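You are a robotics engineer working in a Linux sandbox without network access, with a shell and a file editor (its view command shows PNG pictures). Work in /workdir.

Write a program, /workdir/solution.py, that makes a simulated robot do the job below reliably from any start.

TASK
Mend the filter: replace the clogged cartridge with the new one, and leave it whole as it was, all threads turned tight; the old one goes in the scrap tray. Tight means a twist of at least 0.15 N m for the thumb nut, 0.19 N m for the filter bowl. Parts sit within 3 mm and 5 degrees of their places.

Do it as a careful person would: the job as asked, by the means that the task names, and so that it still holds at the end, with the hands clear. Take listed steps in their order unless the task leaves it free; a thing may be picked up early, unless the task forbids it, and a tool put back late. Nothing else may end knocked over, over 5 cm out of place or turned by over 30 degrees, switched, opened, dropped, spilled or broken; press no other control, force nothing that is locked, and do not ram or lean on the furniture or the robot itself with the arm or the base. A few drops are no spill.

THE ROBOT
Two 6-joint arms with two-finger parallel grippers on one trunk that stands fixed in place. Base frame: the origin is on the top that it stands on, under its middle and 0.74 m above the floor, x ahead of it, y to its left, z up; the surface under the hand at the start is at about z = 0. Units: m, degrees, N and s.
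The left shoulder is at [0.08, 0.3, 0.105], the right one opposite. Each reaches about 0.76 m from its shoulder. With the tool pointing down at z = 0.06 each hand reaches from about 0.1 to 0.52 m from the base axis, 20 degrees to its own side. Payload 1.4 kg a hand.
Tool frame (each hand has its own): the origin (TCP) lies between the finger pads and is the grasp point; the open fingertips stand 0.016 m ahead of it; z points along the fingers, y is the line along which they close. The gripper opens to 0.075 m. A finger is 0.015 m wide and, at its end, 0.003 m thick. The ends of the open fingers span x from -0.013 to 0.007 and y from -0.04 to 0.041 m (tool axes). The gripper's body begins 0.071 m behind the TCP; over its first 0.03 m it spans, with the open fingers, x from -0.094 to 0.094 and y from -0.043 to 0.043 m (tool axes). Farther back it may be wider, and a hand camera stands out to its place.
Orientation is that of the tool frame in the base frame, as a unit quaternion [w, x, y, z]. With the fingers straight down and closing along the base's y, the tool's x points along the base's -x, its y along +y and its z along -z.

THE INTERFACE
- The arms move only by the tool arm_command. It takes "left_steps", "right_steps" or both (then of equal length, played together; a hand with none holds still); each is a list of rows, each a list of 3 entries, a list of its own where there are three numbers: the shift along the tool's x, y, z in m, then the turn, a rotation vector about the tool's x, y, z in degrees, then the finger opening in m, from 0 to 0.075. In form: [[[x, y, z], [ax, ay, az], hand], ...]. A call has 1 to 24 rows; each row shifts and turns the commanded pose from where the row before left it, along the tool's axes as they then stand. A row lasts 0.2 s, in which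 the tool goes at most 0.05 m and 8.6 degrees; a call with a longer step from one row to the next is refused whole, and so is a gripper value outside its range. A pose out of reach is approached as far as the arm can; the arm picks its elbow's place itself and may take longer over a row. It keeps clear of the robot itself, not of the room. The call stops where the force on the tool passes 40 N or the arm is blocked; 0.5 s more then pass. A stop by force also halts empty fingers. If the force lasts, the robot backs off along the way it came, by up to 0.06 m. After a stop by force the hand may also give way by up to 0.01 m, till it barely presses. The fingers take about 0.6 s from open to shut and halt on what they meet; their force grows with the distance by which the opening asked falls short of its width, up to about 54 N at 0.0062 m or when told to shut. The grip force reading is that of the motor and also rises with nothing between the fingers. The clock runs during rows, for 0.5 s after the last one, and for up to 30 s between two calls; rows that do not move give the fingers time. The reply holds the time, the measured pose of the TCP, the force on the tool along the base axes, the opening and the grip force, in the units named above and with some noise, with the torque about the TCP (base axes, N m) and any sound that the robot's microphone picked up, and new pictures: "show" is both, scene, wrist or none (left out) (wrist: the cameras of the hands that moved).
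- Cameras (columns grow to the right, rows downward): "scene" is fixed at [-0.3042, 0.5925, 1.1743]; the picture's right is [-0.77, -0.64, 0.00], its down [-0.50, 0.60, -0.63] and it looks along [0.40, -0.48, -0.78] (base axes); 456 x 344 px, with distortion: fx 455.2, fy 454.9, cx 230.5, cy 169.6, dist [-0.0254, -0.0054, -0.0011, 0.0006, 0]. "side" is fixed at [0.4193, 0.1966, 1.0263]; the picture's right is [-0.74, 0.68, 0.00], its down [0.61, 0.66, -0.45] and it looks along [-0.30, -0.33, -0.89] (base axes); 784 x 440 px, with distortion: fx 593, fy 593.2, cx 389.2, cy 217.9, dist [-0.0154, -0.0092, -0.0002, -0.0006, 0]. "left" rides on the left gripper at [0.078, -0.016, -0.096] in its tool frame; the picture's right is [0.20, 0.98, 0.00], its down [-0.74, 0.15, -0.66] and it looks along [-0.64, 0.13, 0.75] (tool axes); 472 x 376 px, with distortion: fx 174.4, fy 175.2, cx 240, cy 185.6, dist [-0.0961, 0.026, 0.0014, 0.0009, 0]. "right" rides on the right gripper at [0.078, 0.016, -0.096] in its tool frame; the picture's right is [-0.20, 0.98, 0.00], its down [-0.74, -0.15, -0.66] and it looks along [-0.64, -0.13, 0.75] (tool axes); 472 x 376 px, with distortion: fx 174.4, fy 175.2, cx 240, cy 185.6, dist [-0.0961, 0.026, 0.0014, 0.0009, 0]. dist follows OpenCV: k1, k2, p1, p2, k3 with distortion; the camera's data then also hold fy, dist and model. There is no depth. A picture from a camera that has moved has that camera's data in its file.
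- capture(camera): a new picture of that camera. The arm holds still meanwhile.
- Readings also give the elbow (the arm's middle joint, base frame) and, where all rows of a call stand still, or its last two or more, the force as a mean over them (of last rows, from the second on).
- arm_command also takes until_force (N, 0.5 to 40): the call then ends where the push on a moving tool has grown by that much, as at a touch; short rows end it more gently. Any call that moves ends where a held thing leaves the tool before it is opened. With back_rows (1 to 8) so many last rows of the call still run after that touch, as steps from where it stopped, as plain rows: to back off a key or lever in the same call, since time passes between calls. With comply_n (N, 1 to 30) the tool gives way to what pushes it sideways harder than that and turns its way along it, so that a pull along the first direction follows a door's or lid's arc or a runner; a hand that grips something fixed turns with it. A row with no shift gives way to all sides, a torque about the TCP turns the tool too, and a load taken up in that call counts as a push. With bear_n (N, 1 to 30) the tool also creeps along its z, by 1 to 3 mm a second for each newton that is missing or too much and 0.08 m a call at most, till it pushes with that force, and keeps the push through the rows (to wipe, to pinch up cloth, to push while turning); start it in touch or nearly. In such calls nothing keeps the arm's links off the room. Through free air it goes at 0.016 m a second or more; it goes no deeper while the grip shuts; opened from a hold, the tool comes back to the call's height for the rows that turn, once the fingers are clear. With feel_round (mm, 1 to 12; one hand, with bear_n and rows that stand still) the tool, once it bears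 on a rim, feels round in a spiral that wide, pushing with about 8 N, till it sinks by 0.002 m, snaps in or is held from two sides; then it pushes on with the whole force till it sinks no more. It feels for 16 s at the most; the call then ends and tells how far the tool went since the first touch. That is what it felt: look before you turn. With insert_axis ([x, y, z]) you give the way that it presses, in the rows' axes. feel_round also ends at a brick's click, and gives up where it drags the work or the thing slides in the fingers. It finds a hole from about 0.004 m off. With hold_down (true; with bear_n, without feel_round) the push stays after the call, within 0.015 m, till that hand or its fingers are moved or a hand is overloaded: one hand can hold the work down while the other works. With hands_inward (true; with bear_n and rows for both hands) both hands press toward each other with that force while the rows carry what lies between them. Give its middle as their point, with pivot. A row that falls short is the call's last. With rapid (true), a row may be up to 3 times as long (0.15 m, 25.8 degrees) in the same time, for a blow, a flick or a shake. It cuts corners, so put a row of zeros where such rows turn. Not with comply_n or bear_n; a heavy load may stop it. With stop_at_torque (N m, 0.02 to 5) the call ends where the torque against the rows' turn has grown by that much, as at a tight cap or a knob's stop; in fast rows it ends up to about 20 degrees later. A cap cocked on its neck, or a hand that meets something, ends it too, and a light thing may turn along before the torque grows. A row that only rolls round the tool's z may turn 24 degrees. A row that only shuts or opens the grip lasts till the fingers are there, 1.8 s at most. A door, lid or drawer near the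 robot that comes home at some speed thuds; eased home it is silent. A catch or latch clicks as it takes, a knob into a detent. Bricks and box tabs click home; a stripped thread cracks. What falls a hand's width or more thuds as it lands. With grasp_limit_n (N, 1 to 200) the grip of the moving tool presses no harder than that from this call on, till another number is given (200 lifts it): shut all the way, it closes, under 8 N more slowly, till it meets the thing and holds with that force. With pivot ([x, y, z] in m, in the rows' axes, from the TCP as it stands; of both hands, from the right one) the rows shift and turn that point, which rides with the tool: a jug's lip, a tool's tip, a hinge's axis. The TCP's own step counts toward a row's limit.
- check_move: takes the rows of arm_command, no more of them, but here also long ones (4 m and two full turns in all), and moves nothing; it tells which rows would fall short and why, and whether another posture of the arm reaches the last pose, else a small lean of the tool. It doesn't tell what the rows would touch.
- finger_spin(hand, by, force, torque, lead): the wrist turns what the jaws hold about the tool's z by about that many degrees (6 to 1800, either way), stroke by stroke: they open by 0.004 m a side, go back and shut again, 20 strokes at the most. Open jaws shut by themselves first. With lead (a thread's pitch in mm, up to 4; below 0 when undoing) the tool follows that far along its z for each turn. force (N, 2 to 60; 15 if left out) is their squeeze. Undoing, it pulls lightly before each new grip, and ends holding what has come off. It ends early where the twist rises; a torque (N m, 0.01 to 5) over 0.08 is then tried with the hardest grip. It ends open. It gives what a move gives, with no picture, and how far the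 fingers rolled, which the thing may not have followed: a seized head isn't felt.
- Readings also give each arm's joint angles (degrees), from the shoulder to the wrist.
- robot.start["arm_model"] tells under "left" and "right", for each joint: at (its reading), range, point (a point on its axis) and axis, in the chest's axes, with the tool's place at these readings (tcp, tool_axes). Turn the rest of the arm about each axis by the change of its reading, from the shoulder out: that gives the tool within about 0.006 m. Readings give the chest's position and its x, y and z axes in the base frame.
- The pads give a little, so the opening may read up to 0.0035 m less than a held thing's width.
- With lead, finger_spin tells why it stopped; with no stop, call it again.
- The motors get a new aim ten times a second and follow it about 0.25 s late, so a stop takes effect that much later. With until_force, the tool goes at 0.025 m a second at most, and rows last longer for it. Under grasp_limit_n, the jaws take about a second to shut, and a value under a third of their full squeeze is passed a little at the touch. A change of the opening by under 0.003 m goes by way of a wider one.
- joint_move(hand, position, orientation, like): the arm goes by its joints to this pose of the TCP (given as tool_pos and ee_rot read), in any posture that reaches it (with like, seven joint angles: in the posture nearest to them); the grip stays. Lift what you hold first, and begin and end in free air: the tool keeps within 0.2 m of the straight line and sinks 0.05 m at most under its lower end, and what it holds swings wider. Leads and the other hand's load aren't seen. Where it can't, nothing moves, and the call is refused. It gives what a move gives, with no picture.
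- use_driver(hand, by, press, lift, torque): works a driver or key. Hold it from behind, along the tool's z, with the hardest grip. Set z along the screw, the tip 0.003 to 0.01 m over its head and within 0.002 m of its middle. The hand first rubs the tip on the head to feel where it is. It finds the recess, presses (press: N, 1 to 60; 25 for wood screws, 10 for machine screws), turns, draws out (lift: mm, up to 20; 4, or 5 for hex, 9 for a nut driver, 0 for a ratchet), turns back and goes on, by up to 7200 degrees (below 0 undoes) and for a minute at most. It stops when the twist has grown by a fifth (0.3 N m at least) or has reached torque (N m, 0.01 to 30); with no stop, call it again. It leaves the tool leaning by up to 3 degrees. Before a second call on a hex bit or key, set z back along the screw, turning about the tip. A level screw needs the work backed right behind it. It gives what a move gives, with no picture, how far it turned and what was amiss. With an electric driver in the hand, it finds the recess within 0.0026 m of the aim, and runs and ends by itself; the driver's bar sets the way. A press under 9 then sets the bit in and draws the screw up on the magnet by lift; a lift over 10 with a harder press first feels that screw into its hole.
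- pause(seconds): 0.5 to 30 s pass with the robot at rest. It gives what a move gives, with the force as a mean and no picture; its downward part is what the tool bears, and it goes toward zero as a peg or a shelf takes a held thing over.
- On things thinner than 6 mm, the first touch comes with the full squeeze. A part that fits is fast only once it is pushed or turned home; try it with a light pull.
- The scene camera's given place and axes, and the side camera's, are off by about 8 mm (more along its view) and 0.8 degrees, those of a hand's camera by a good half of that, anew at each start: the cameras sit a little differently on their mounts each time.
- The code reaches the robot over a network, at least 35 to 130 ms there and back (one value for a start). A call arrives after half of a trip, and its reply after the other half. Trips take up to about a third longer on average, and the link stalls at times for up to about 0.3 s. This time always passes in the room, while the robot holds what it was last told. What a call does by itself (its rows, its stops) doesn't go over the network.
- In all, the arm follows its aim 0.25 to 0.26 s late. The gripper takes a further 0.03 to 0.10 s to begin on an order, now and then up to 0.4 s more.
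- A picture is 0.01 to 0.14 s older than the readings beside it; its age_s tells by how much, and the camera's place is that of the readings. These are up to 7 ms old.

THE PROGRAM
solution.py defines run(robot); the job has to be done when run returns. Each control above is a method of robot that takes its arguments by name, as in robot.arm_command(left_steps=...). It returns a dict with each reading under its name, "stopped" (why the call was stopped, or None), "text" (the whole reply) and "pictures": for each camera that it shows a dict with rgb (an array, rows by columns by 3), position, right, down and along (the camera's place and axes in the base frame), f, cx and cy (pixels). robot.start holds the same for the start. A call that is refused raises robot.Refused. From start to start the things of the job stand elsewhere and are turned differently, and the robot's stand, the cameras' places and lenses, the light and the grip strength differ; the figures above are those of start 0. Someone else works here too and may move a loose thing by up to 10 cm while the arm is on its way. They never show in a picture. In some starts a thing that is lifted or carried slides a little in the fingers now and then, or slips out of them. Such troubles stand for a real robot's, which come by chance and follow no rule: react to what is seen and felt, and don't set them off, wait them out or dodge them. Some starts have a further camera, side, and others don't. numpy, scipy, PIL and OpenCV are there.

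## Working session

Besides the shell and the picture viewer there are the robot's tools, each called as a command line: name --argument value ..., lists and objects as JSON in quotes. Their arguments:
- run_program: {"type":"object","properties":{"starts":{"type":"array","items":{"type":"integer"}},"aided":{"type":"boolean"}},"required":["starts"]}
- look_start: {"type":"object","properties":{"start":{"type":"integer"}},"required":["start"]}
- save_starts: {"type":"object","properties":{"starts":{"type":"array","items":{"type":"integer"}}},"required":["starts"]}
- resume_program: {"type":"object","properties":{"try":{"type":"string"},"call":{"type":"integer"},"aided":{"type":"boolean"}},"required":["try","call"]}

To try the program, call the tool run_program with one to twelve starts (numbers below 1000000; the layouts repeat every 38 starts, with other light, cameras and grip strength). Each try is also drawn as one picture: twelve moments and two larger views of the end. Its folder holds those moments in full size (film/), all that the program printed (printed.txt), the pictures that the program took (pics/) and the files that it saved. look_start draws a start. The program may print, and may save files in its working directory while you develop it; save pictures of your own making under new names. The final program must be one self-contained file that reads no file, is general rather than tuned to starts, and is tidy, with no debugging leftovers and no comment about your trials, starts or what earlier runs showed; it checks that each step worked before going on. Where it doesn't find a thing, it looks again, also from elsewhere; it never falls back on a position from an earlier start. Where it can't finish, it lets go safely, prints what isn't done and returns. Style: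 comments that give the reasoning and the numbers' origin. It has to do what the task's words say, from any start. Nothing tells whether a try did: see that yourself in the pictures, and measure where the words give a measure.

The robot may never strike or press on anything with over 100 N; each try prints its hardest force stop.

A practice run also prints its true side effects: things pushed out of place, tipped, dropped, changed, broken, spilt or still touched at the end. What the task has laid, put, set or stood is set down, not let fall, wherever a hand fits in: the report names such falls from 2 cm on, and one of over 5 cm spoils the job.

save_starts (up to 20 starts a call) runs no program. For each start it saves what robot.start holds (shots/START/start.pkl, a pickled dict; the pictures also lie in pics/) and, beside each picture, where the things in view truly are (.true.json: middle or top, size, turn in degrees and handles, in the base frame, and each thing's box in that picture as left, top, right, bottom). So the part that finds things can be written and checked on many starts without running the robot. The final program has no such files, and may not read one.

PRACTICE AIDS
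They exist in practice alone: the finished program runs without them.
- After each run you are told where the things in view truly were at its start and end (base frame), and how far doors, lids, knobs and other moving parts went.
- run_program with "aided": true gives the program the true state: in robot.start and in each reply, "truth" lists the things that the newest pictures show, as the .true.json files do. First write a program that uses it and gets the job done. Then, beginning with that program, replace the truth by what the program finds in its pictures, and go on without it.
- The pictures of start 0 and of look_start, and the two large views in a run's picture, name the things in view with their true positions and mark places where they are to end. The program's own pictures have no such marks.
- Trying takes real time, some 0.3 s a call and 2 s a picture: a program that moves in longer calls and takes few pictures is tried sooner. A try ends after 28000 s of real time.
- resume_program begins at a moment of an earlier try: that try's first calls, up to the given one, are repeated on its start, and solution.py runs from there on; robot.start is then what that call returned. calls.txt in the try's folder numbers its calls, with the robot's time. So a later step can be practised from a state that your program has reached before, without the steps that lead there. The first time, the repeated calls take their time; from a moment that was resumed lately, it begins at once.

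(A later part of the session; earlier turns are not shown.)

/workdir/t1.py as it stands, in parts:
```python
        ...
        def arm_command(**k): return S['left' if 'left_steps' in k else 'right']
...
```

```bash
cd /workdir && sed -n 1400,1636p solution.py; ls; ls runs | tail -60 | tr '\n' ' '
```

```text
        hand.grip = held_at(part.hold, lean)

    def regrip(self, hand, part, spin, lean, **options):
        hand.go(hand.at(self.belief.axis(part.level), hand.grip, spin, lean), 0.012, **options)
        hand.settle(0.0015, 4)
        hand.shut(part)

    def comes_off(self, hand):
        """Pull lightly, with some 10 N: a thread lets the hand rise about 1 mm, a free part more than 5 mm."""
        rest, z = hand.aim, hand.point()[2]
        hand.follow([shift(0, 0, 0.004 * k) @ rest for k in (1, 2, 3)])
        if hand.point()[2] > z + 0.0035:
            return True
        hand.follow([rest])
        return False

    def draw_off(self, hand, spin):
        """Lift the held part along the axis till it is clear of the stud."""
        z, hand.held.level = hand.point()[2], None
        while z < STUD_TOP + 0.015:
            z += 0.02
            hand.go(hand.over(self.belief.axis(z), spin), 0.007)
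        return hand

    def unscrew(self, part):
        """Stroke by stroke, with a pull before each letting go, so that the part is never left loose on the stud."""
        hand, stroke = self.fitter, self.STROKE
        self.straddle(hand, part, 0, -stroke)
        lean = hand.least_lean(self.belief.axis(part.entry), hand.grip)
        self.regrip(hand, part, -stroke, lean, until_force=22)
        if self.comes_off(hand):
            return self.draw_off(hand, -stroke)
        for _ in range(30):  # the nut's six turns take 11 strokes
            hand.roll(self.belief.axis(part.level), stroke, 20, lean, 0.001)
            part.level = min(part.level + part.thread.pitch * 2 * stroke / 360, part.entry)
            if self.comes_off(hand):
                return self.draw_off(hand, stroke)
            hand.open(part.width + 0.018)  # 9 mm a side clear the wrist's wobble
            hand.roll(self.belief.axis(part.level), -stroke, 23, lean)
            self.regrip(hand, part, -stroke, lean)
        raise Unfinished(f"the {part.name} does not come off")

    def slide_off(self, part):
        """Take the cartridge off the stud, if it can be done with a hand and a lean that reach the tray too."""
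        seat = self.belief.axis(part.seat)
        direct = [stance for stance in self.upright_stances(part, self.tray, self.belief.axis(STUD_TOP + 0.01))
                  if stance.penalty < self.RELAY]
        relayed = [stance._replace(penalty=stance.penalty + self.RELAY)
                   for stance in self.upright_stances(part, seat, seat) if stance.spin == 0]
        stance = self.choose(part, direct + relayed)
        self.straddle(stance.hand, part, stance.lean, 0)
        self.regrip(stance.hand, part, 0, 0, until_force=22)
        self.draw_off(stance.hand, 0)
        if stance.penalty < self.RELAY:
            return stance.hand
        self.park(stance.hand)
        return self.pick(part)

    def find_hole(self, hand, ledge, through, spin, lean):
        """Lower the held part till its foot is below the height through.

        Where it comes to rest on the ledge instead, lift it and try the places round about, 1.5 mm apart: the nut,
        which is the hardest to please, goes on within 1.3 mm. Sliding it there would only drag it in the fingers.
        """
        cells = box(range(-3, 4), range(-3, 4), [0]) @ [[1, 0, 0], [0.5, 0.75 ** 0.5, 0], [0, 0, 0]]
        for cell in sorted(cells, key=norm)[:19]:  # the middle and two hexagons round it
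            z = self.touch(hand, self.belief.axis(ledge) + 0.0015 * cell, spin, lean, ledge - through + 0.025)
            if z < through:
                return
            ledge = min(ledge, z)
        raise Mishap(f"the {hand.held.name} does not go on")

    def leave(self, hand, part):
        """Let go, and see from above that the part is down on its seat, as nearly as a picture tells heights."""
        hand.open(part.opening)
        hand.free()
        level = self.level_in(self.hover(hand, max(part.seat + part.height, STUD_TOP) + 0.005, hand.spin()), part)
        if level is None or level > part.seat + 0.007:
            raise Mishap(f"the {part.name} is not on its seat")
        part.level = part.seat

    def prove(self, hand, part, lean):
        """Twist on, step by step, till the torque at rest shows the thread tight. False if it turns on.

        The margin of 0.25 N m covers the wrist's friction (0.1) and the noise in the mean of two readings. Against a
        hard stop the wrist gains 0.2 N m a degree, so steps of 1.5 degrees spare the thread.
        """
        twists = [0]
        for to in np.arange(hand.spin() - 1.5, -self.STROKE - 5, -1.5)[:24]:
            hand.roll(self.belief.axis(part.seat), to, 8, lean)
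            twists.append(hand.torque)
            if np.mean(twists[-2:]) > part.thread.twist + 0.25:
                return True
        return False

    # The steps.

    def put_aside(self, part):
        """A part that fell need not be fetched now, unless it lies in the way of the work."""
        needed = (self.belief.axis(0), 0.14), (self.tray, 0.08)
        if part.pose is None or any(norm((part.middle() - place)[:2]) < radius for place, radius in needed):
            self.park(self.take(part))

    def scrap(self, part):
        """The tray may have been moved too, so the cartridge goes down only where the hand camera sees its floor."""
        hand = self.take(part)
        for _ in range(5):
            spin = self.choose(part, [Stance(hand, hand.grip, self.tray, spin, None, 0) for spin in self.SPINS]).spin
            depth, place = self.table.tray_in(self.carry(hand, self.tray, spin))
            if depth < 0.025:  # its middle is 60 mm from the rim; under 25 it is as good as out of view
                depth, place = max((self.table.tray_in(view) for view in self.fixed_views()), key=lambda f: f[0])
            elif norm(place - self.tray) < 0.04:
                self.tray = place
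                hand.travel(place, spin)
                return self.set_down(hand, place, spin)
            self.tray = place
        raise Unfinished("the scrap tray was not found")

    def insert(self, part):
        hand = self.take(part)
        self.carry(hand, self.belief.axis(0), 0, self.SLACK)
        self.hover(hand, STUD_TOP + 0.012, 0)
        self.find_hole(hand, STUD_TOP, part.seat + 0.008, 0, 0)
        hand.ease()
        self.leave(hand, part)

    def screw_on(self, part):
        hand, stroke, pitch = self.take(part), self.STROKE, part.thread.pitch
        self.carry(hand, self.belief.axis(0), stroke, self.SLACK)
        lean = hand.least_lean(self.belief.axis(part.entry), held_at(part.hold))
        ledge = part.entry + 0.004  # the top of the stud or neck, 4 mm over the thread's start
        self.hover(hand, STUD_TOP + 0.012, stroke)
        if ledge < SHOULDER:  # the bowl has to pass the nut and the cartridge first
            for z in (0.1, 0.08):
                hand.go(hand.over(self.belief.axis(z), stroke), 0.01)
            self.hover(hand, ledge + 0.012, stroke)
        # Set it on the ledge on purpose, too far aside to drop in. That tells how low it hangs in the fingers, and
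        # gives the height against which a drop of 4 mm into the thread can be told.
        beside = self.belief.axis(ledge) + 0.0045 * hand.tool()[:3, 1] * [1, 1, 0]
        if self.touch(hand, beside, stroke, lean) < ledge - 0.013:
            raise Mishap(f"the {part.name} met nothing")
        hand.lies_at(ledge)
        self.find_hole(hand, ledge, ledge - 0.002, stroke, lean)
        # The first stroke is made under a light press, and a pull shows whether the thread has caught.
        hand.roll(self.belief.axis(part.entry - 0.005), -stroke, 8.8, lean, stop_at_torque=0.15)
        hand.ease()
        if self.comes_off(hand):
            if not part.top_known:  # a nut that has fallen may be upside down: turn it over for the next go
                hand.slant, hand.taken, part.top_known = part.flip, hand.taken @ part.flip, True
            raise Mishap(f"the {part.name} did not catch the thread")
        part.level = part.entry - pitch * (stroke - hand.spin()) / 360
        # Slow strokes, since a stop takes effect 0.25 s late. They end 25 degrees early, to leave room for the proof.
        for _ in range(30):
            place = self.belief.axis(part.level)
            hand.open(part.width + 0.018)
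            hand.grip = held_at(part.hold)
            hand.roll(place, stroke, 23, lean)
            self.regrip(hand, part, stroke, lean)
            stopped = hand.roll(place, 25 - stroke, 8.8, lean, -pitch / 2, stop_at_torque=part.thread.twist)
            tight = stopped and self.prove(hand, part, lean)
            part.level = max(part.level - pitch * (stroke - hand.spin()) / 360, part.seat)
            if tight and part.level > part.seat + pitch:  # tight a whole turn too soon: it sits askew
                raise Mishap(f"the {part.name} binds before its seat")
            if tight:
                return self.leave(hand, part)
        raise Unfinished(f"the {part.name} does not get tight")

    # When something goes wrong.

    def put_away(self, hand):
        """Set the held part on the table. False if it is fast on the filter, where it may be let go of safely."""
        here = hand.point()
        if norm(here[:2] - self.belief.axis(0)[:2]) < 0.03 and here[2] < STUD_TOP + 0.015:
            if not self.comes_off(hand):
                return False
            self.draw_off(hand, hand.spin())
        self.park(hand)
        return True

    def recover(self, part):
        """Empty the hand and find out where the part is now: on the filter, or else somewhere on the table."""
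        hand = self.active
        hand.ease()
        here = hand.point()
        if hand.held and self.put_away(hand):
            return
        hand.open(part.opening)
        hand.free()
        hand.rise()
        views = [self.look(hand), self.approach(hand, 0, 0)]
        level = self.level_in(views[1], part)
        if level is None:
            part.level, part.top_known = None, part.clear  # only the bowl shows which way up it has fallen
            self.search(part, here, views)
        elif part.level is None:
            part.pose, part.level = None, np.clip(level, part.seat, part.entry)

    def attempt(self, step, part):
        self.failed, self.mistaken = [], []
        for again in range(8):
            try:
                if again:
                    self.recover(part)
                return step(part)
            except Mishap as mishap:
                print(f"Another go: {mishap}.")
                self.failed += [self.stance] * (self.stance is not None)
        raise Unfinished(f"the {part.name} gave trouble time and again")

    def work(self):
        self.survey()
        while self.steps:
            _, step, part = self.steps[0]
            self.attempt(step, part)
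            del self.steps[0]
        self.active.retire()

    def give_up(self):
        """Set down what is held and draw back, as far as that still can be done."""
        for hand in self.hands:
            with suppress(Mishap, Unfinished):
                hand.ease()
                if hand.held:
                    self.put_away(hand)
            with suppress(Mishap):
                hand.retire()


def run(robot):
    job = Job(robot)
    try:
        job.work()
    except (Mishap, Unfinished, robot.Refused) as trouble:
        job.give_up()
        print(f"Stopped: {trouble}. Not done: {'; '.join(step[0] for step in job.steps) or 'clearing the hands'}.")
    else:
        print("The filter is mended.")
G.pkl
__pycache__
a.txt
am.pkl
astcmp.py
b.txt
b2.pkl
b_a.pkl
b_b.pkl
ba0.py
bak
bench.pkl
build.sh
cl.py
col.py
col2.py
dev.py
dims.pkl
dims.py
drop_solution.py
e33.py
e34.py
e35.py
e36.py
e37.py
e38.py
ea.py
ea2.py
ea3.py
ea4.py
ed.py
efit.pkl
efit.py
efit2.py
ev.sh
fba.pkl
fba.py
fing.py
kin.py
map.py
mot.py
old15.py
ov.py
pics
q1.py
q10.py
q11.py
q12.py
q13.py
q14.py
q15.py
q16.py
q2.py
q3.py
q4.py
q5.py
q6.py
q7.py
q8.py
q9.py
rec.py
res.sh
runs
sh.sh
shots
sol.py
solution.py
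src
start0
t1.py
t11.py
t2.py
t2a.py
t3.py
t4.py
t5.py
t6.py
t7.py
t8.py
t9.py
t9b.py
tr.sh
util.py
view
vis.py
vis0.py
wrap_solution.py
044_start2000 044_start2001 044_start2002 044_start2003 044_start2004 044_start2005 044_start2006 044_start2007 044_start2008 044_start2009 044_start2010 044_start2011 045_start2012 045_start2013 045_start2014 045_start2015 045_start2016 045_start2017 045_start2018 045_start2019 045_start2020 045_start2021 045_start2022 045_start2023 046_start3000 046_start3001 046_start3002 046_start3003 046_start3004 046_start3005 046_start3006 046_start3007 046_start3008 046_start3009 046_start3010 046_start3011 047_start4000 047_start4001 047_start4002 047_start4003 047_start4004 047_start4005 047_start4006 047_start4007 047_start4008 047_start4009 047_start4010 047_start4011 048_start5000 048_start5001 048_start5002 048_start5003 048_start5004 048_start5005 048_start5006 048_start5007 048_start5008 048_start5009 048_start5010 048_start5011 
```

```bash
cd /workdir && cat sh.sh; cat wrap_solution.py; sed -n 170,200p solution.py; grep -n "Part(" solution.py
```

```text
#!/bin/bash
# sh.sh run from to part : trace between two clock times, compact
python - "$@" <<'P'
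import sys,re
d,a,b,p=sys.argv[1:5];t=0;skip=sys.argv[5] if len(sys.argv)>5 else 'snap|settle|creep'
for l in open(f'/workdir/runs/{d}/trace.txt',errors='ignore'):
    m=re.match(r'([\d.]+) [lr] ',l)
    if m: t=float(m[1])
    if not float(a)<=t<=float(b) or re.search(skip,l): continue
    l=l.strip()
    if l.startswith('truth'):
        m=re.search(p+r' \[.*?\] y\S+ t\S+',l);print(' T',re.sub(r'\.0?|(?<=\[) +| (?= )','',m[0]) if m else '-',end='');continue
    l=re.sub(r'(fi|ca):[\d.]+/\d+ ','',l);l=re.sub(r' \S*>(\w+>\w+) n',r' \1 n',l);l=re.sub(r'stopped in row.*?: ','STOP ',l)
    l=re.sub(r"\['0.*","",l).replace('array','') if l.startswith('SIGHT') else l
    l=re.sub(r'(\d\d)\.\d?(?!\d)',r'\1',l);l=re.sub(r'lag \[.*?\] \S+ ','',l) if 'LAG' not in skip else l
    print('\n'+re.sub(r'(?<=\[) +| (?= )','',l)[:130],end='')
print()
P
import sys;sys.path.insert(0,'/workdir')
import sol,rec
def run(robot): rec.wrap(sol,robot)
    """A round part of the filter, with its frame in the middle of its foot.

    width is what the fingers span, hold the height at which they take it and squeeze their force. On the filter its
    foot rests at the height seat, and is free from the height entry on. A part with a band is clear above that height.
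    It is either on the filter (level is its foot's height), or loose (pose), or else in a hand or lost.
    """

    def __init__(self, name, radius, height, width, hold, squeeze, seat, entry, thread=None, colour="grey", band=None):
        self.name, self.radius, self.height, self.width = name, radius, height, width
        self.hold, self.squeeze, self.seat, self.entry, self.thread = hold, squeeze, seat, entry, thread
        self.colour, self.band, self.clear = colour, band or height, band is not None
        self.opening = min(WIDE, width + 0.03)  # 15 mm a side is more than the hand can be off
        self.solid = cylinder(radius, 0, height, 20)
        # model is for fitting outlines; core lies well inside what shows in the part's colour, round its middle.
        if self.clear:
            self.model = [(cylinder(width / 2 - 0.001, band, height), None), (cylinder(radius, 0, band), "dark")]
            self.core = ring(0.92 * radius, 0, 16)
        else:
            self.model = [(cylinder(radius, 0, height), "dull" if colour == "grey" else "red")]
            self.core = cylinder(0.7 * radius, -0.4 * height, 0.4 * height, 8)
        self.flip = pose(about_y(180), (0, 0, height))
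        # A threaded part goes on one way up only; a cartridge's ends are alike.
        self.pose, self.level, self.top_known = None, seat, thread is not None

    def middle(self, T=None):
        return apply(self.pose if T is None else T, np.array([0, 0, self.height / 2]))


# ------------------------------------------------------------------------------------------------------------ seeing

# quality is the share of the outline that lies on a clear edge: 0.7 and more for the real thing in plain view, seldom
990:        self.bowl = Part("filter bowl", 0.0275, 0.084, 0.052, 0.045, 35, 0.042, 0.048, Thread(0.002, 0.19), band=0.014)
991:        self.nut = Part("thumb nut", 0.0133, 0.014, 0.0259, 0.010, 50, 0.096, 0.102, Thread(0.001, 0.15), "red dot")
992:        self.old, self.new = (Part(name, 0.0149, 0.044, 0.0285, 0.030, 25, NECK_TOP, SHOULDER)
```

```bash
cd /workdir && ls runs/045_start2012; grep -a "truth" runs/045_start2012/trace.txt | tail -1 | cut -c1-400; for d in runs/044_* runs/045_*; do echo -n "$d "; grep -a "^ *truth" $d/trace.txt | tail -1 | grep -o "\(nut\|bowl\) \[[^]]*\] y\S* t\S*" | tr '\n' ' '; grep -a "^ *truth" $d/trace.txt | head -1 | grep -o "nut \[[^]]*\] y\S*" | sed 's/.*\] / start /'; done
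```

```text
calls.txt
film
film.png
look000.png
look001.png
look002.png
look003.png
look004.png
look005.png
look006.png
look007.png
look008.png
look009.png
look010.png
look011.png
look012.png
look013.png
look014.png
look015.png
look016.png
look017.png
look018.png
look019.png
look020.png
look021.png
look022.png
look023.png
look024.png
look025.png
look026.png
look027.png
look028.png
look029.png
look030.png
look031.png
look032.png
look033.png
look034.png
look035.png
look036.png
look037.png
look038.png
look039.png
look040.png
look041.png
look042.png
look043.png
look044.png
look045.png
looks.pkl
pics
printed.txt
solution.py
trace.txt
      truth new [ 1.  0. 52.] y-66 t0.0 nut [ 0.  0. 96.] y-72 t0.0 bowl [ 0.  0. 42.] y24 t0.0 old [-97. 265.   4.] y48 t0.0
runs/044_start2000 nut [ 0.  0. 96.] y-114 t0.0 bowl [ 0.  0. 42.] y-11 t0.0  start y-135
runs/044_start2001 nut [ 0.  0. 96.] y-57 t0.0 bowl [ 0.  0. 42.] y34 t0.0  start y-90
runs/044_start2002 nut [ 0.  0. 96.] y-79 t0.0 bowl [ 0.  0. 42.] y29 t0.0  start y-90
runs/044_start2003 nut [ 0.  0. 96.] y-61 t0.0 bowl [ 0.  0. 42.] y28 t0.0  start y-90
runs/044_start2004 nut [ 0.  0. 96.] y-97 t0.0 bowl [ 0.  0. 42.] y25 t0.0  start y-90
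runs/044_start2005 nut [ 0.  0. 96.] y-66 t0.0 bowl [ 0.  0. 42.] y35 t0.0  start y-90
runs/044_start2006 nut [ 0.  0. 96.] y-70 t0.0 bowl [ 0.  0. 42.] y-53 t0.0  start y-90
runs/044_start2007 nut [ 0.  0. 96.] y-66 t0.0 bowl [ 0.  0. 42.] y1 t0.0  start y-90
runs/044_start2008 nut [ 0.  0. 96.] y-68 t0.0 bowl [ 0.  0. 42.] y25 t0.0  start y-90
runs/044_start2009 nut [ 0.  0. 96.] y-24 t0.0 bowl [ 0.  0. 42.] y30 t0.0  start y-90
runs/044_start2010 nut [ 0.  0. 96.] y-76 t0.0 bowl [ 0.  0. 42.] y24 t0.0  start y-90
runs/044_start2011 nut [ 0.  0. 96.] y-76 t0.0 bowl [ 0.  0. 42.] y26 t0.0  start y-90
runs/045_start2012 nut [ 0.  0. 96.] y-72 t0.0 bowl [ 0.  0. 42.] y24 t0.0  start y-90
runs/045_start2013 nut [ 0.  0. 96.] y-117 t0.0 bowl [ 0.  0. 42.] y-12 t0.0  start y-135
runs/045_start2014 nut [ 0.  0. 96.] y-66 t0.0 bowl [ 0.  0. 42.] y37 t0.0  start y-90
runs/045_start2015 nut [ 0.  0. 96.] y-87 t0.0 bowl [ 0.  0. 42.] y24 t0.0  start y-90
runs/045_start2016 nut [ 0.  0. 96.] y-88 t0.0 bowl [ 0.  0. 42.] y33 t0.0  start y-90
runs/045_start2017 nut [ 0.  0. 96.] y-60 t0.0 bowl [ 0.  0. 42.] y28 t0.0  start y-90
runs/045_start2018 nut [ 0.  0. 96.] y-77 t0.0 bowl [ 0.  0. 42.] y25 t0.0  start y-90
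runs/045_start2019 nut [ 0.  0. 96.] y-70 t0.0 bowl [ 0.  0. 42.] y34 t0.0  start y-90
runs/045_start2020 nut [ 0.  0. 96.] y-116 t0.0 bowl [ 0.  0. 42.] y-65 t0.0  start y-135
runs/045_start2021 nut [ 0.  0. 96.] y-96 t0.0 bowl [ 0.  0. 42.] y44 t0.0  start y-90
runs/045_start2022 nut [ 0.  0. 96.] y-77 t0.0 bowl [ 0.  0. 42.] y32 t0.0  start y-90
runs/045_start2023 nut [ 0.  0. 96.] y-69 t0.0 bowl [ 0.  0. 42.] y27 t0.0  start y-90
```

```bash
cd /workdir && cat rec.py; sed -n 745,832p solution.py
```

```text
"""dev wrapper: logs every call of sol.py with truth; checkpoints at every look"""
import sys,pickle,time,traceback,os,numpy as np,cv2,io
cv2.setNumThreads(1)
np.set_printoptions(suppress=True,precision=1,linewidth=250)
SHORT={'thumb nut':('nut',.007),'filter bowl':('bowl',.042),'cartridge':('new',.022),'clogged cartridge':('old',.022)}
def dump(job,robot):
    class P(pickle.Pickler):
        def persistent_id(s,o):
            if o is robot: return 'robot'
            if o is job.table.cells: return 'cells'
            if isinstance(o,dict) and 'pictures' in o and 'clock' in o: return 'reply'
    b=io.BytesIO();P(b).dump(job);import zlib;return zlib.compress(b.getvalue(),1)
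def undump(sol,data,robot):
    import zlib
    class U(pickle.Unpickler):
        def persistent_load(s,i): return {'robot':robot,'cells':sol.Table().cells,'reply':robot.start}[i]
    return U(io.BytesIO(zlib.decompress(data))).load()
def wrap(sol,robot,main=None,resume=None,job=None,F0=None,drops=()):
    out=open('trace.txt','w');looks=[];truth={}
    def say(*a): print(*a,file=out,flush=True)
    def stack(): return '>'.join(f.name for f in traceback.extract_stack() if f.filename==sol.__file__ and f.name not in('run','work','send','follow','<lambda>','attempt'))
    if resume:
        l=pickle.load(open(f'/workdir/runs/{resume[0]}/looks.pkl','rb'))[0][resume[1]]
        job=undump(sol,l['job'],robot);F0=l['F0']
    job=job or sol.Job(robot);sol.say=say
    def tell(T): return ' '.join('%s %s y%.0f t%.1f'%(SHORT[t['name']][0],np.array(np.array(t['centre'])-F0-[0,0,SHORT[t['name']][1]])*1000,t['yaw'],t.get('tilt',0)) for t in T if t['name'] in SHORT)
    sol.tell=tell
    send0=sol.Hand.send
    def send(h,rows,**o):
        try: return send0(h,rows,**o)
        finally:
            r=h.reply;e=sol.untwist(sol.inv(h.aim)@h.reading);p=h.point()-job.belief.axis(0)
            say(f"{r['clock']:.1f} {h.side[0]} {stack()} n{len(rows)} p",p*1000,'sp%.0f'%h.spin(),'lag',(h.reading-h.aim)[:3,3]*1000,'%.1f'%np.degrees(e[5]),'F',np.round(r[h.side+'_contact_force']).astype(int),'tz %.2f'%h.torque,'op %.1f'%(h.gap*1000),'%.0f'%r[h.side+'_grip_force'],r['stopped'] or '',[l for l in r['text'].split('\n') if not l.startswith(('left','right','chest','clock','truth','stopped'))] or '')
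    sol.Hand.send=send
    fit0=sol.View.fit;fits=[]
    def fit(v,*a,**k):
        f=fit0(v,*a,**k);fits.append((stack().split('>')[-1],f));return f
    sol.View.fit=fit
    if F0 is None:
        F0=[t for t in robot.start.get('truth') or [] if t['name']=='filter bowl']
        F0=np.r_[F0[0]['centre'][:2],0] if F0 else None
    look0=sol.Job.look
    def look(j,h,*a,**kw):
        fits.clear();g0=h.grip;v=look0(j,h,*a,**kw);k=len(looks)
        cv2.imwrite(f'look{k:03d}.png',v.lens['rgb'][...,::-1])
        T=h.reply.get('truth') or []
        looks.append(dict(stack=stack(),side=h.side,clock=h.reply['clock'],lens={a:b for a,b in v.lens.items() if a!='rgb'},pose=v.pose,tool=h.tool(),camera=h.camera,mat=h.mat,gap=h.gap,held=h.held and h.held.name,grip=h.grip,slant=h.slant,grip0=g0,state=j.belief.state.copy(),truth=T,F0=F0,fixed=v.fixed,point=h.point(),reading=h.reading,job=dump(j,robot)))
        say('   LOOK',k,'fixed' if v.fixed else 'NOFIX',' '.join('%s:%.2f/%d'%(n[:2],f.quality,f.count) for n,f in fits),'p',(h.point()-j.belief.axis(0))*1000,'held' if h.held else '',np.r_[sol.inv(h.grip)[:3,3]*1000,np.degrees(np.arcsin(sol.inv(h.grip)[0,2]))] if h.held else '')
        if F0 is not None and T: say('      truth',tell(T))
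        return v
    sol.Job.look=look
    sight0=sol.Job.sight
    def sight(j,view,part,*a):
        fits.clear();f=sight0(j,view,part,*a)
        say('   SIGHT',part.name,f[1] is not None and ((f[1][:3,3]-j.belief.axis(0))*1000,'up' if sol.upright(f[1]) else 'lying %.0f'%sol.bearing(f[1][:3,2])),['%.2f'%x.quality for n,x in fits]);return f
    sol.Job.sight=sight
    way0=sol.Hand.has_way
    def has_way(h,g,p,sp):
        ok=way0(h,g,p,sp);say('   WAY',h.side,(p-job.belief.axis(0))*1000,'sp%.0f'%sp,'lean %.0f'%np.degrees(np.arcsin(g[0,2])),ok);return ok
    sol.Hand.has_way=has_way
    ch0=sol.Job.choose
    def choose(j,part,stances):
        st=ch0(j,part,stances);r=j.table.gauge(j.pillars(part))(sol.apply(st.hand.at(st.point,st.grip,st.spin),sol.gripper_hull(part.opening)))
        say('   CHOSE',stack(),part.name,st.hand.side,'room',np.array(r)*1000);return st
    sol.Job.choose=choose
    lev0=sol.Job.level_in
    def level_in(j,v,part):
        fits.clear();z=lev0(j,v,part);say('   LEVEL',part.name,z and '%.1f'%(z*1000),['%.2f'%x.quality for n,x in fits]);return z
    sol.Job.level_in=level_in
    sol.print=lambda *a:(say('>>>',*a),print(*[str(x).replace('Another go: ','')[:70] for x in a],'@%.0f'%max(h.reply['clock'] for h in job.hands)))
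    rng=np.random.default_rng(int(abs(robot.start['left_tool_pos'][2]+robot.start['right_tool_pos'][0])*1e5));drops=set(drops and drops[rng.integers(len(drops))]);go0=sol.Hand.go
    def go(h,T,*a,**k):
        st=stack();key=h.held and st.split('>')[0][:3]+':'+h.held.name[:3]
        if key in drops and st.endswith(('travel','rise','draw_off')) and ('pick>park' not in st) and rng.random()<.3:
            drops.remove(key);aims=h.path(h.aim,T,.025);h.follow(aims[:rng.integers(len(aims))+1]);rest=h.aim;part=h.held
            ang=rng.uniform(0,6.28);w=np.radians(7)*np.array([np.cos(ang),np.sin(ang),0]);n=rng.integers(0,4)*('draw' not in st)
            if n: h.follow([rest@sol.twist(np.r_[0,0,0,w*j]) for j in range(1,n+1)])
            h.open();h.held=None
            if n: h.follow([rest@sol.twist(np.r_[0,0,0,w*j]) for j in range(n-1,-1,-1)])
            raise sol.Mishap(f'DROP {key} {st.split(">")[-1]} tilt {7*n} z {h.point()[2]*1000:.0f}')
        return go0(h,T,*a,**k)
    sol.Hand.go=go
    t0=time.process_time()
    try: (main or sol.Job.work)(job)
    except Exception as e:
        say(traceback.format_exc());print('EXC',repr(e)[:200],'>'.join(f.name for f in traceback.extract_tb(e.__traceback__))[-150:])
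        try: job.give_up()
        except Exception as e: say(traceback.format_exc());print('EXC2',repr(e)[:200])
    say('state',job.belief.state[:2]*1000,np.degrees(job.belief.state[2:9]),np.degrees(job.belief.state[15:21]))
    print('cpu %.0f clock %.0f looks %d'%(time.process_time()-t0,max(h.reply['clock'] for h in job.hands),len(looks)))
    pickle.dump((looks,np.packbits(job.table.bare),np.packbits(job.table.low)),open('looks.pkl','wb'))
    # Getting there.

    def steps(self, rows):
        return [[row[:3].tolist(), np.degrees(row[3:]).tolist(), self.opening] for row in rows]

    def rows_through(self, aims):
        return [untwist(inv(a) @ b) for a, b in zip([self.aim] + aims, aims)]

    def send(self, rows, **options):
        """Play the rows, and check that the arm followed and still holds its part. True if a torque stopped them."""
        if self.squeeze:
            options["grasp_limit_n"] = self.squeeze
        stopped = None
        while rows and not stopped:
            try:
                self.take(self.robot.arm_command(**{self.side + "_steps": self.steps(rows[:24])}, **options))
                rows, stopped = rows[24:], self.reply["stopped"]
            except self.robot.Refused as refusal:
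                stopped = str(refusal)
        # The soft joints trail by a centimetre at most. Far behind with no force to show for it, or after a stop,
        # the robot has given up the old aim and goes on from where it stands.
        behind = norm((self.reading - self.aim)[:3, 3]) > 0.025
        if stopped or (behind and norm(self.reply[self.side + "_contact_force"]) < 15):
            self.aim = self.reading
        # The pads give by 3.5 mm at most, so a narrower gap is empty.
        if self.held and (self.gap < self.held.width - 0.005 or "left the tool" in (stopped or "")):
            part, self.held = self.held, None
            raise Mishap(f"the {part.name} left the fingers")
        if stopped and "torque grew" not in stopped:
            raise Mishap(stopped)
        if behind and not stopped:
            raise Mishap(f"the {self.side} arm was held back")
        return stopped

    def follow(self, aims, **options):
        rows, self.aim = self.rows_through(aims), aims[-1]
        return self.send(rows, **options)

    def go(self, T, step=0.025, **options):
        self.follow(self.path(self.aim, T, step), **options)

    def settle(self, tolerance=0.001, tries=6):
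        """Friction stops the tool short of its aim: command what is missing on top, unless it rests on something."""
        pressed = 0
        for _ in range(tries):
            miss = untwist(inv(self.reading) @ self.aim)
            if pressed > 0.007 or (norm(miss[:3]) < tolerance and np.degrees(norm(miss[3:])) < 1.5):
                break
            self.send([np.clip(miss * np.r_[1, 1, 1, 0.4, 0.4, 0.4], -0.02, 0.02)])
            pressed += self.reading[2, 3] - self.aim[2, 3]

    def creep(self, T, step=0.0025):
        """Go down toward T till something carries the tool, and make up for sideways drift on the way.

        The force reading is mostly friction, so a touch is told by the tool staying above its aim: 5 mm at most in
        free air. With the arm's 0.9 N per mm, 7.5 mm is a press of a few newtons.
        """
        first, goal = self.aim, self.plan(T)[0]
        whole = untwist(inv(first) @ goal)
        count = int(norm(whole[:3]) / step) + 1
        for k in range(1, count + 1):
            astray = np.clip((self.reading - self.aim)[:2, 3], -0.002, 0.002)
            self.aim = shift(*0.8 * astray, 0) @ self.aim
            self.follow([first @ twist(whole * k / count)])
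            if self.reading[2, 3] - self.aim[2, 3] > 0.0075:
                break

    def ease(self):
        """Take the press off, so that the hand does not spring down when it lets go."""
        self.follow([shift(0, 0, np.clip(self.reading[2, 3] - self.aim[2, 3] - 0.001, 0, 0.045)) @ self.aim])

    def roll(self, point, to, rate, lean=0, rise=0.0, **options):
        """Turn to the spin to, by rate degrees a row, with the work point kept on its place as the wrist wobbles.

        A row of more than 8.6 degrees is taken only as a pure roll, that is with less than 2 mm of shift.
        """
        spin = self.chain.split(self.aim @ inv(self.reading) @ self.tool())[4]
        count = max(int(np.ceil(abs(to - spin) / rate)), 1)
        while True:
            shares = np.linspace(0, 1, count + 1)
            wanted = [self.at(point + [0, 0, rise * t], self.grip, spin + (to - spin) * t, lean) for t in shares]
            places = np.array([self.plan(T)[0][:3, 3] for T in wanted])
            if abs(to - spin) < 8.5 * count or norm(np.diff(places, axis=0), axis=1).max() < 0.0019:
                break
            count += 2
        return self.follow([pose(self.aim[:3, :3] @ about_z((spin - to) * t), place)
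                            for t, place in zip(shares, places)], **options)
```

```bash
cd /workdir && awk '$2>600 && $2<665' runs/048_start5006/calls.txt | tr '\n' ';' | sed 's/arm_command/a/g'; echo; sed -n 627,664p solution.py
```

```text
421 602.2 s a;422 603.4 s a;423 605.9 s a;424 606.8 s a;425 607.6 s a;426 609.2 s a;427 614.9 s a;428 616.1 s a;429 618.6 s a;430 619.4 s a;431 621.1 s a;432 627.3 s a;433 628.5 s a;434 631.1 s a;435 631.9 s a;436 633.5 s a;437 638.8 s a;438 640.1 s a;439 642.5 s a;440 643.4 s a;441 645.0 s a;442 651.1 s a;443 652.4 s a;444 654.9 s a;445 655.7 s a;446 657.3 s a;447 663.9 s a;
    def take(self, reply):
        w, x, y, z = reply[self.side + "_ee_rot"]
        self.reading = pose(Rotation.from_quat([x, y, z, w]).as_matrix(), reply[self.side + "_tool_pos"])
        self.angles = np.array(reply[self.side + "_joint angles"])[Chain.MOVING]
        self.gap = reply[self.side + "_opening"]
        self.torque = np.dot(reply[self.side + "_ft_torque"], -self.reading[:3, 2])  # positive against tightening
        self.reply = reply

    def nearness(self, angles):
        """The local error holds within some 25 degrees of the posture in which it was seen."""
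        return np.exp(-0.5 * (norm(angles - self.fixed_at) / 25) ** 2)

    def error(self, angles, state):
        """The tool's true pose, seen from the pose that is read.

        The weight acts 0.1 m behind the TCP. By the calibration the offsets leave the TCP's place in the home posture
        as it is, and the fingers lie 1.7 mm along x from where they are read.
        """
        T, jacobian = self.chain.forward(angles)
        load = jacobian.T @ np.r_[self.WEIGHT, np.cross(-0.1 * T[:3, 2], self.WEIGHT)]
        bent = self.chain.forward(angles + np.degrees(state[self.offsets]) + self.GIVE * load)[0]
        bent[:3, 3] -= self.home_slope @ state[self.offsets]
        return inv(T) @ self.stand @ bent @ shift(0.0017, 0, 0) @ twist(state[self.local] * self.nearness(angles))

    def tool(self, state=None):
        return self.reading @ self.error(self.angles, self.belief.state if state is None else state)

    def point(self):
        return (self.tool() @ inv(self.grip))[:3, 3]

    def spin(self):
        return self.chain.split(self.tool())[4]

    def load(self):
        """The held part's pose in the tool's frame."""
        return inv(self.grip) @ self.slant

    # Where it can be.
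```

```bash
cd /workdir && awk '$2>660 && $2<730' runs/048_start5006/calls.txt | tr '\n' ';' | sed 's/arm_command/a/g'; echo; awk '$2>1010' runs/048_start5006/calls.txt | tr '\n' ';' | sed 's/arm_command/a/g'
```

```text
447 663.9 s a;448 665.1 s a;449 667.6 s a;450 668.4 s a;451 669.2 s a;452 670.9 s a;453 677.4 s a;454 678.6 s a;455 681.1 s a;456 681.9 s a;457 682.8 s a;458 683.6 s a;459 685.2 s a;460 688.1 s a;461 689.1 s a;462 690.2 s a;463 691.2 s a;464 692.3 s a;465 693.3 s a;466 694.3 s a;467 695.4 s a;468 696.4 s a;469 697.5 s a;470 698.5 s a;471 699.5 s a;472 700.8 s a;473 701.8 s a;474 702.6 s a;475 703.5 s a;476 705.0 s a;477 705.2 s check_move;478 706.5 s a;479 708.6 s a;480 711.0 s a;481 711.9 s a;482 712.7 s a;483 714.4 s a;484 715.7 s a;485 716.5 s a;486 719.8 s a;487 720.6 s a;488 721.5 s a;489 722.3 s a;490 723.2 s a;491 724.4 s a;492 726.2 s a;493 727.7 s a;
746 1011.3 s a;747 1017.4 s a;748 1018.6 s a;749 1021.3 s a;750 1022.1 s a;751 1024.0 s a;752 1030.2 s a;753 1031.4 s a;754 1032.4 s a;755 1033.4 s a;756 1034.5 s a;757 1035.5 s a;758 1036.6 s a;759 1037.6 s a;760 1038.7 s a;761 1039.7 s a;762 1040.7 s a;763 1042.6 s a;764 1044.2 s a;765 1045.1 s a;766 1045.9 s a;767 1046.8 s a;768 1047.6 s a;769 1048.8 s a;770 1049.9 s a;771 1052.7 s a;772 1055.2 s a;
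```

```bash
cd /workdir && cmp solution.py bak/sol_046.py && cat > probe_solution.py <<'E'
import numpy as np
from scipy.spatial.transform import Rotation
def run(robot):
    s = robot.start
    side = min(('left', 'right'), key=lambda h: s[h + '_opening'])
    def show(tag, r):
        w, x, y, z = r[side + '_ee_rot']
        R = Rotation.from_quat([x, y, z, w]).as_matrix()
        print(tag, side, 'twist %.2f' % np.dot(r[side + '_ft_torque'], -R[:, 2]), 'gap %.4f' % r[side + '_opening'], 'wrist', r[side + '_joint angles'][-1])
    show('as left', s)
    for _ in range(3):
        show('at rest', robot.pause(seconds=1))
E
cp probe_solution.py solution.py
```

```text
(no output)
```

resume_program --try "048_start5006" --call 471

```text
start 5006: the program ran to its end; ended at 704 s after 3 calls; force stops 0; side effects: vf nut is still touched; picture: runs/049_start5006/film.png
truly, at the start (base frame, m): cartridge middle [0.121, -0.134, 0.022], turned -98.0 degrees; thumb nut middle [0.27, 0.0, 0.103], turned -90.0 degrees; filter bowl middle [0.27, 0.0, 0.084], turned -90.0 degrees; clogged cartridge middle [0.27, 0.0, 0.074], turned -90.0 degrees; scrap top [0.307, 0.185, 0.004], turned -94.0 degrees; scrap tray middle [0.307, 0.185, 0.018], turned -94.0 degrees; leaflet middle [0.568, -0.078, 0.133], turned -105.0 degrees; dust mask middle [0.65, 0.5, 0.032], turned -70.0 degrees
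truly, at the end (base frame, m): cartridge middle [0.27, 0.001, 0.074], turned 10.0 degrees; thumb nut middle [0.27, 0.0, 0.103], turned -166.0 degrees; filter bowl middle [0.122, 0.084, 0.042], turned -94.0 degrees; clogged cartridge middle [0.31, 0.182, 0.026], turned -67.0 degrees; scrap top [0.307, 0.185, 0.004], turned -94.0 degrees; scrap tray middle [0.307, 0.185, 0.018], turned -94.0 degrees; leaflet middle [0.568, -0.078, 0.133], turned -105.0 degrees
as left left twist 0.41 gap 0.0252 wrist 50.7
at rest left twist 0.33 gap 0.0252 wrist 50.5
at rest left twist 0.25 gap 0.0252 wrist 50.3
at rest left twist 0.23 gap 0.0252 wrist 50.2
```

resume_program --try "048_start5006" --call 762

```text
start 5006: the program ran to its end; ended at 1050 s after 3 calls; force stops 0; side effects: vf bowl is still touched; picture: runs/050_start5006/film.png
truly, at the start (base frame, m): cartridge middle [0.121, -0.134, 0.022], turned -98.0 degrees; thumb nut middle [0.27, 0.0, 0.103], turned -90.0 degrees; filter bowl middle [0.27, 0.0, 0.084], turned -90.0 degrees; clogged cartridge middle [0.27, 0.0, 0.074], turned -90.0 degrees; scrap top [0.307, 0.185, 0.004], turned -94.0 degrees; scrap tray middle [0.307, 0.185, 0.018], turned -94.0 degrees; leaflet middle [0.568, -0.078, 0.133], turned -105.0 degrees; dust mask middle [0.65, 0.5, 0.032], turned -70.0 degrees
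truly, at the end (base frame, m): cartridge middle [0.27, 0.001, 0.074], turned 10.0 degrees; thumb nut middle [0.27, 0.0, 0.103], turned -166.0 degrees; filter bowl middle [0.27, 0.0, 0.084], turned 30.0 degrees; clogged cartridge middle [0.31, 0.182, 0.026], turned -67.0 degrees; scrap top [0.307, 0.185, 0.004], turned -94.0 degrees; scrap tray middle [0.307, 0.185, 0.018], turned -94.0 degrees; leaflet middle [0.568, -0.078, 0.133], turned -105.0 degrees
as left left twist 0.64 gap 0.0511 wrist -75.1
at rest left twist 0.49 gap 0.0511 wrist -75.1
at rest left twist 0.41 gap 0.0511 wrist -75.1
at rest left twist 0.38 gap 0.0511 wrist -75.1
```

```bash
cd /workdir && cp sol.py solution.py && cmp solution.py bak/sol_046.py && cmp solution.py runs/048_start5006/solution.py && echo restored
```

```text
restored
```

View /workdir/runs/048_start5003/film.png

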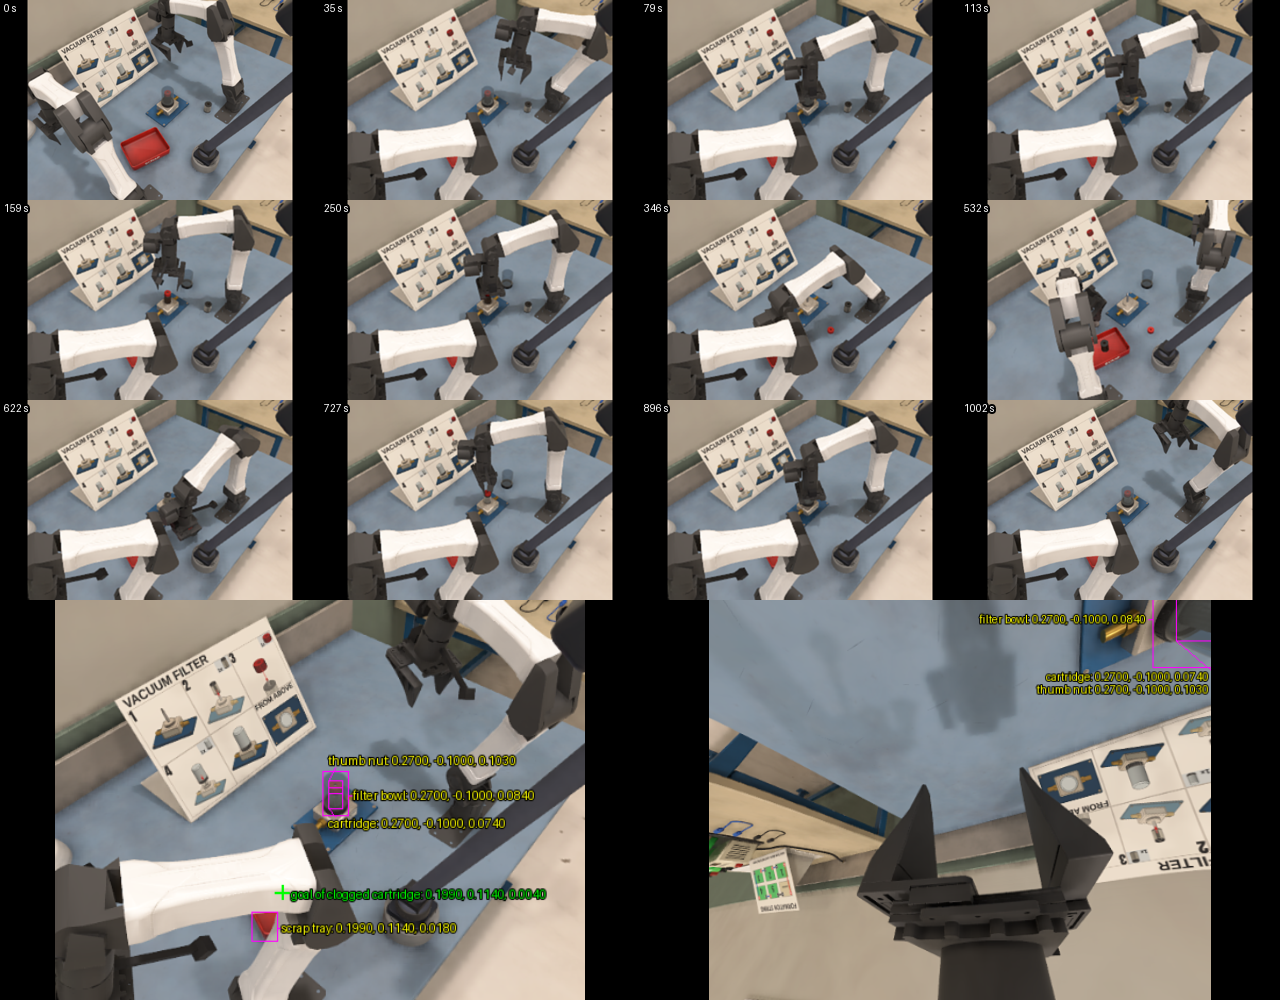

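View /workdir/runs/048_start5004/film.png

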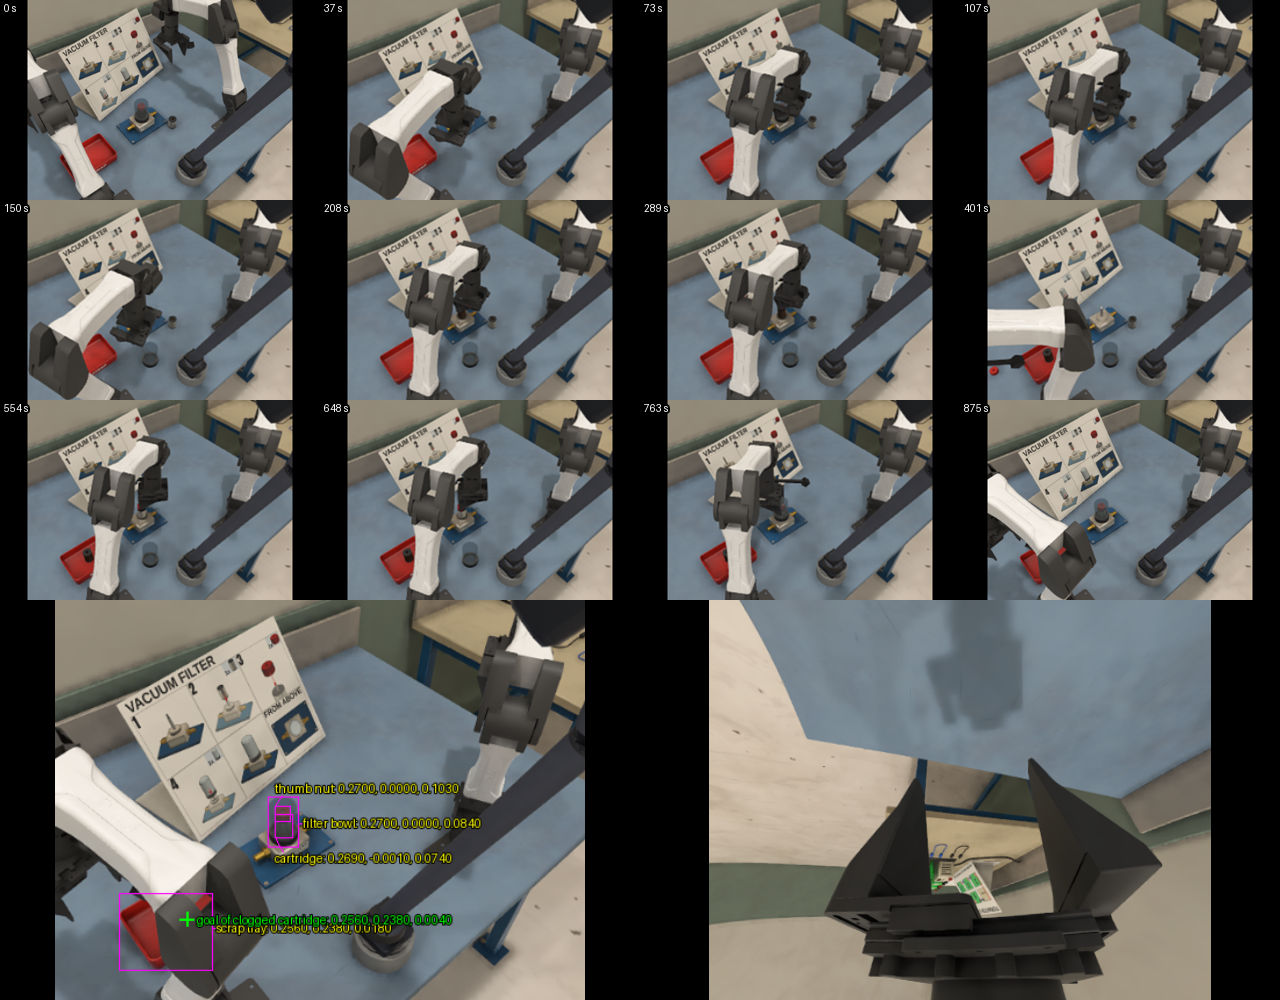

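```bash
cd /workdir && cat > probe_solution.py <<'E'
import numpy as np
from scipy.spatial.transform import Rotation
def run(robot):
    s = robot.start
    side = min(('left', 'right'), key=lambda h: s[h + '_opening'])
    def tw(r):
        w, x, y, z = r[side + '_ee_rot']
        R = Rotation.from_quat([x, y, z, w]).as_matrix()
        return '%.2f@%.1f' % (np.dot(r[side + '_ft_torque'], -R[:, 2]), r[side + '_joint angles'][-1])
    def row(a, g, **k): return robot.arm_command(**{side + '_steps': [[[0, 0, 0], [0, 0, a], g]]}, **k)
    wide = min(s[side + '_opening'] + 0.018, 0.075)
    print('left', tw(s))
    print('open', tw(row(0, wide)))
    print('back', tw(row(-6, wide)))
    robot.pause(seconds=3)
    print('shut', tw(row(0, 0, grasp_limit_n=45)))
    print('undo', *[tw(row(-1, 0, grasp_limit_n=45)) for _ in range(30)])
E
cp probe_solution.py solution.py
```

```text
(no output)
```

resume_program --try "048_start5006" --call 762

```text
start 5006: the program ran to its end; ended at 1078 s after 34 calls; force stops 0; side effects: vf bowl is still touched; picture: runs/051_start5006/film.png
truly, at the start (base frame, m): cartridge middle [0.121, -0.134, 0.022], turned -98.0 degrees; thumb nut middle [0.27, 0.0, 0.103], turned -90.0 degrees; filter bowl middle [0.27, 0.0, 0.084], turned -90.0 degrees; clogged cartridge middle [0.27, 0.0, 0.074], turned -90.0 degrees; scrap top [0.307, 0.185, 0.004], turned -94.0 degrees; scrap tray middle [0.307, 0.185, 0.018], turned -94.0 degrees; leaflet middle [0.568, -0.078, 0.133], turned -105.0 degrees; dust mask middle [0.65, 0.5, 0.032], turned -70.0 degrees
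truly, at the end (base frame, m): cartridge middle [0.27, 0.001, 0.074], turned 10.0 degrees; thumb nut middle [0.27, 0.0, 0.103], turned -166.0 degrees; filter bowl middle [0.27, 0.0, 0.084], turned 60.0 degrees; clogged cartridge middle [0.31, 0.182, 0.026], turned -67.0 degrees; scrap top [0.307, 0.185, 0.004], turned -94.0 degrees; scrap tray middle [0.307, 0.185, 0.018], turned -94.0 degrees; leaflet middle [0.568, -0.078, 0.133], turned -105.0 degrees
left 0.64@-75.1
open 0.00@-74.9
back -0.12@-69.8
shut -0.01@-69.7
undo -0.23@-69.5 -0.34@-69.3 -0.38@-68.6 -0.43@-67.9 -0.39@-66.6 -0.42@-66.1 -0.37@-65.4 -0.42@-64.2 -0.36@-62.9 -0.36@-62.0 -0.34@-60.9 -0.33@-60.2 -0.32@-59.4 -0.31@-58.5 -0.36@-57.0 -0.25@-56.0 -0.25@-55.0 -0.23@-54.3 -0.23@-53.5 -0.24@-51.8 -0.22@-51.2 -0.25@-49.7 -0.20@-49.1 -0.21@-47.7 -0.13@-47.1 -0.19@-45.8 -0.17@-44.5 -0.12@-43.6 -0.15@-42.9 -0.16@-41.6
```

resume_program --try "048_start5006" --call 471

```text
start 5006: the program ran to its end; ended at 732 s after 34 calls; force stops 0; side effects: vf nut is still touched; picture: runs/052_start5006/film.png
truly, at the start (base frame, m): cartridge middle [0.121, -0.134, 0.022], turned -98.0 degrees; thumb nut middle [0.27, 0.0, 0.103], turned -90.0 degrees; filter bowl middle [0.27, 0.0, 0.084], turned -90.0 degrees; clogged cartridge middle [0.27, 0.0, 0.074], turned -90.0 degrees; scrap top [0.307, 0.185, 0.004], turned -94.0 degrees; scrap tray middle [0.307, 0.185, 0.018], turned -94.0 degrees; leaflet middle [0.568, -0.078, 0.133], turned -105.0 degrees; dust mask middle [0.65, 0.5, 0.032], turned -70.0 degrees
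truly, at the end (base frame, m): cartridge middle [0.27, 0.001, 0.074], turned 10.0 degrees; thumb nut middle [0.27, 0.0, 0.103], turned -138.0 degrees; filter bowl middle [0.122, 0.084, 0.042], turned -94.0 degrees; clogged cartridge middle [0.31, 0.182, 0.026], turned -67.0 degrees; scrap top [0.307, 0.185, 0.004], turned -94.0 degrees; scrap tray middle [0.307, 0.185, 0.018], turned -94.0 degrees; leaflet middle [0.568, -0.078, 0.133], turned -105.0 degrees
left 0.41@50.7
open 0.05@48.4
back -0.06@52.8
shut -0.03@53.3
undo -0.09@53.4 -0.17@53.6 -0.29@54.0 -0.24@54.5 -0.17@55.8 -0.24@56.4 -0.26@57.4 -0.18@58.8 -0.21@59.5 -0.28@60.9 -0.23@62.1 -0.17@62.6 -0.16@63.7 -0.23@65.1 -0.14@66.0 -0.15@66.7 -0.18@68.4 -0.06@69.1 -0.20@69.8 -0.13@70.8 -0.09@71.8 -0.10@72.8 -0.21@74.1 -0.04@75.2 -0.09@76.7 -0.08@77.2 -0.11@78.0 -0.12@78.8 -0.12@80.3 -0.05@81.0
```

```bash
cd /workdir && cp sol.py solution.py && cmp solution.py bak/sol_046.py && echo restored
```

```text
restored
```

```bash
cd /workdir && sed -i "s/print('undo', \*\[tw(row(-1, 0, grasp_limit_n=45)) for _ in range(30)\])/print('free', *[tw(row(1, wide)) for _ in range(8)]); row(0, 0, grasp_limit_n=50); print('on', *[tw(row(0.7, 0, grasp_limit_n=50)) for _ in range(12)])/; s/row(-6, wide)/row(-20, wide)/; /print('shut'/d" probe_solution.py && tail -6 probe_solution.py && cp probe_solution.py solution.py
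```

```text
    wide = min(s[side + '_opening'] + 0.018, 0.075)
    print('left', tw(s))
    print('open', tw(row(0, wide)))
    print('back', tw(row(-20, wide)))
    robot.pause(seconds=3)
    print('free', *[tw(row(1, wide)) for _ in range(8)]); row(0, 0, grasp_limit_n=50); print('on', *[tw(row(0.7, 0, grasp_limit_n=50)) for _ in range(12)])
```

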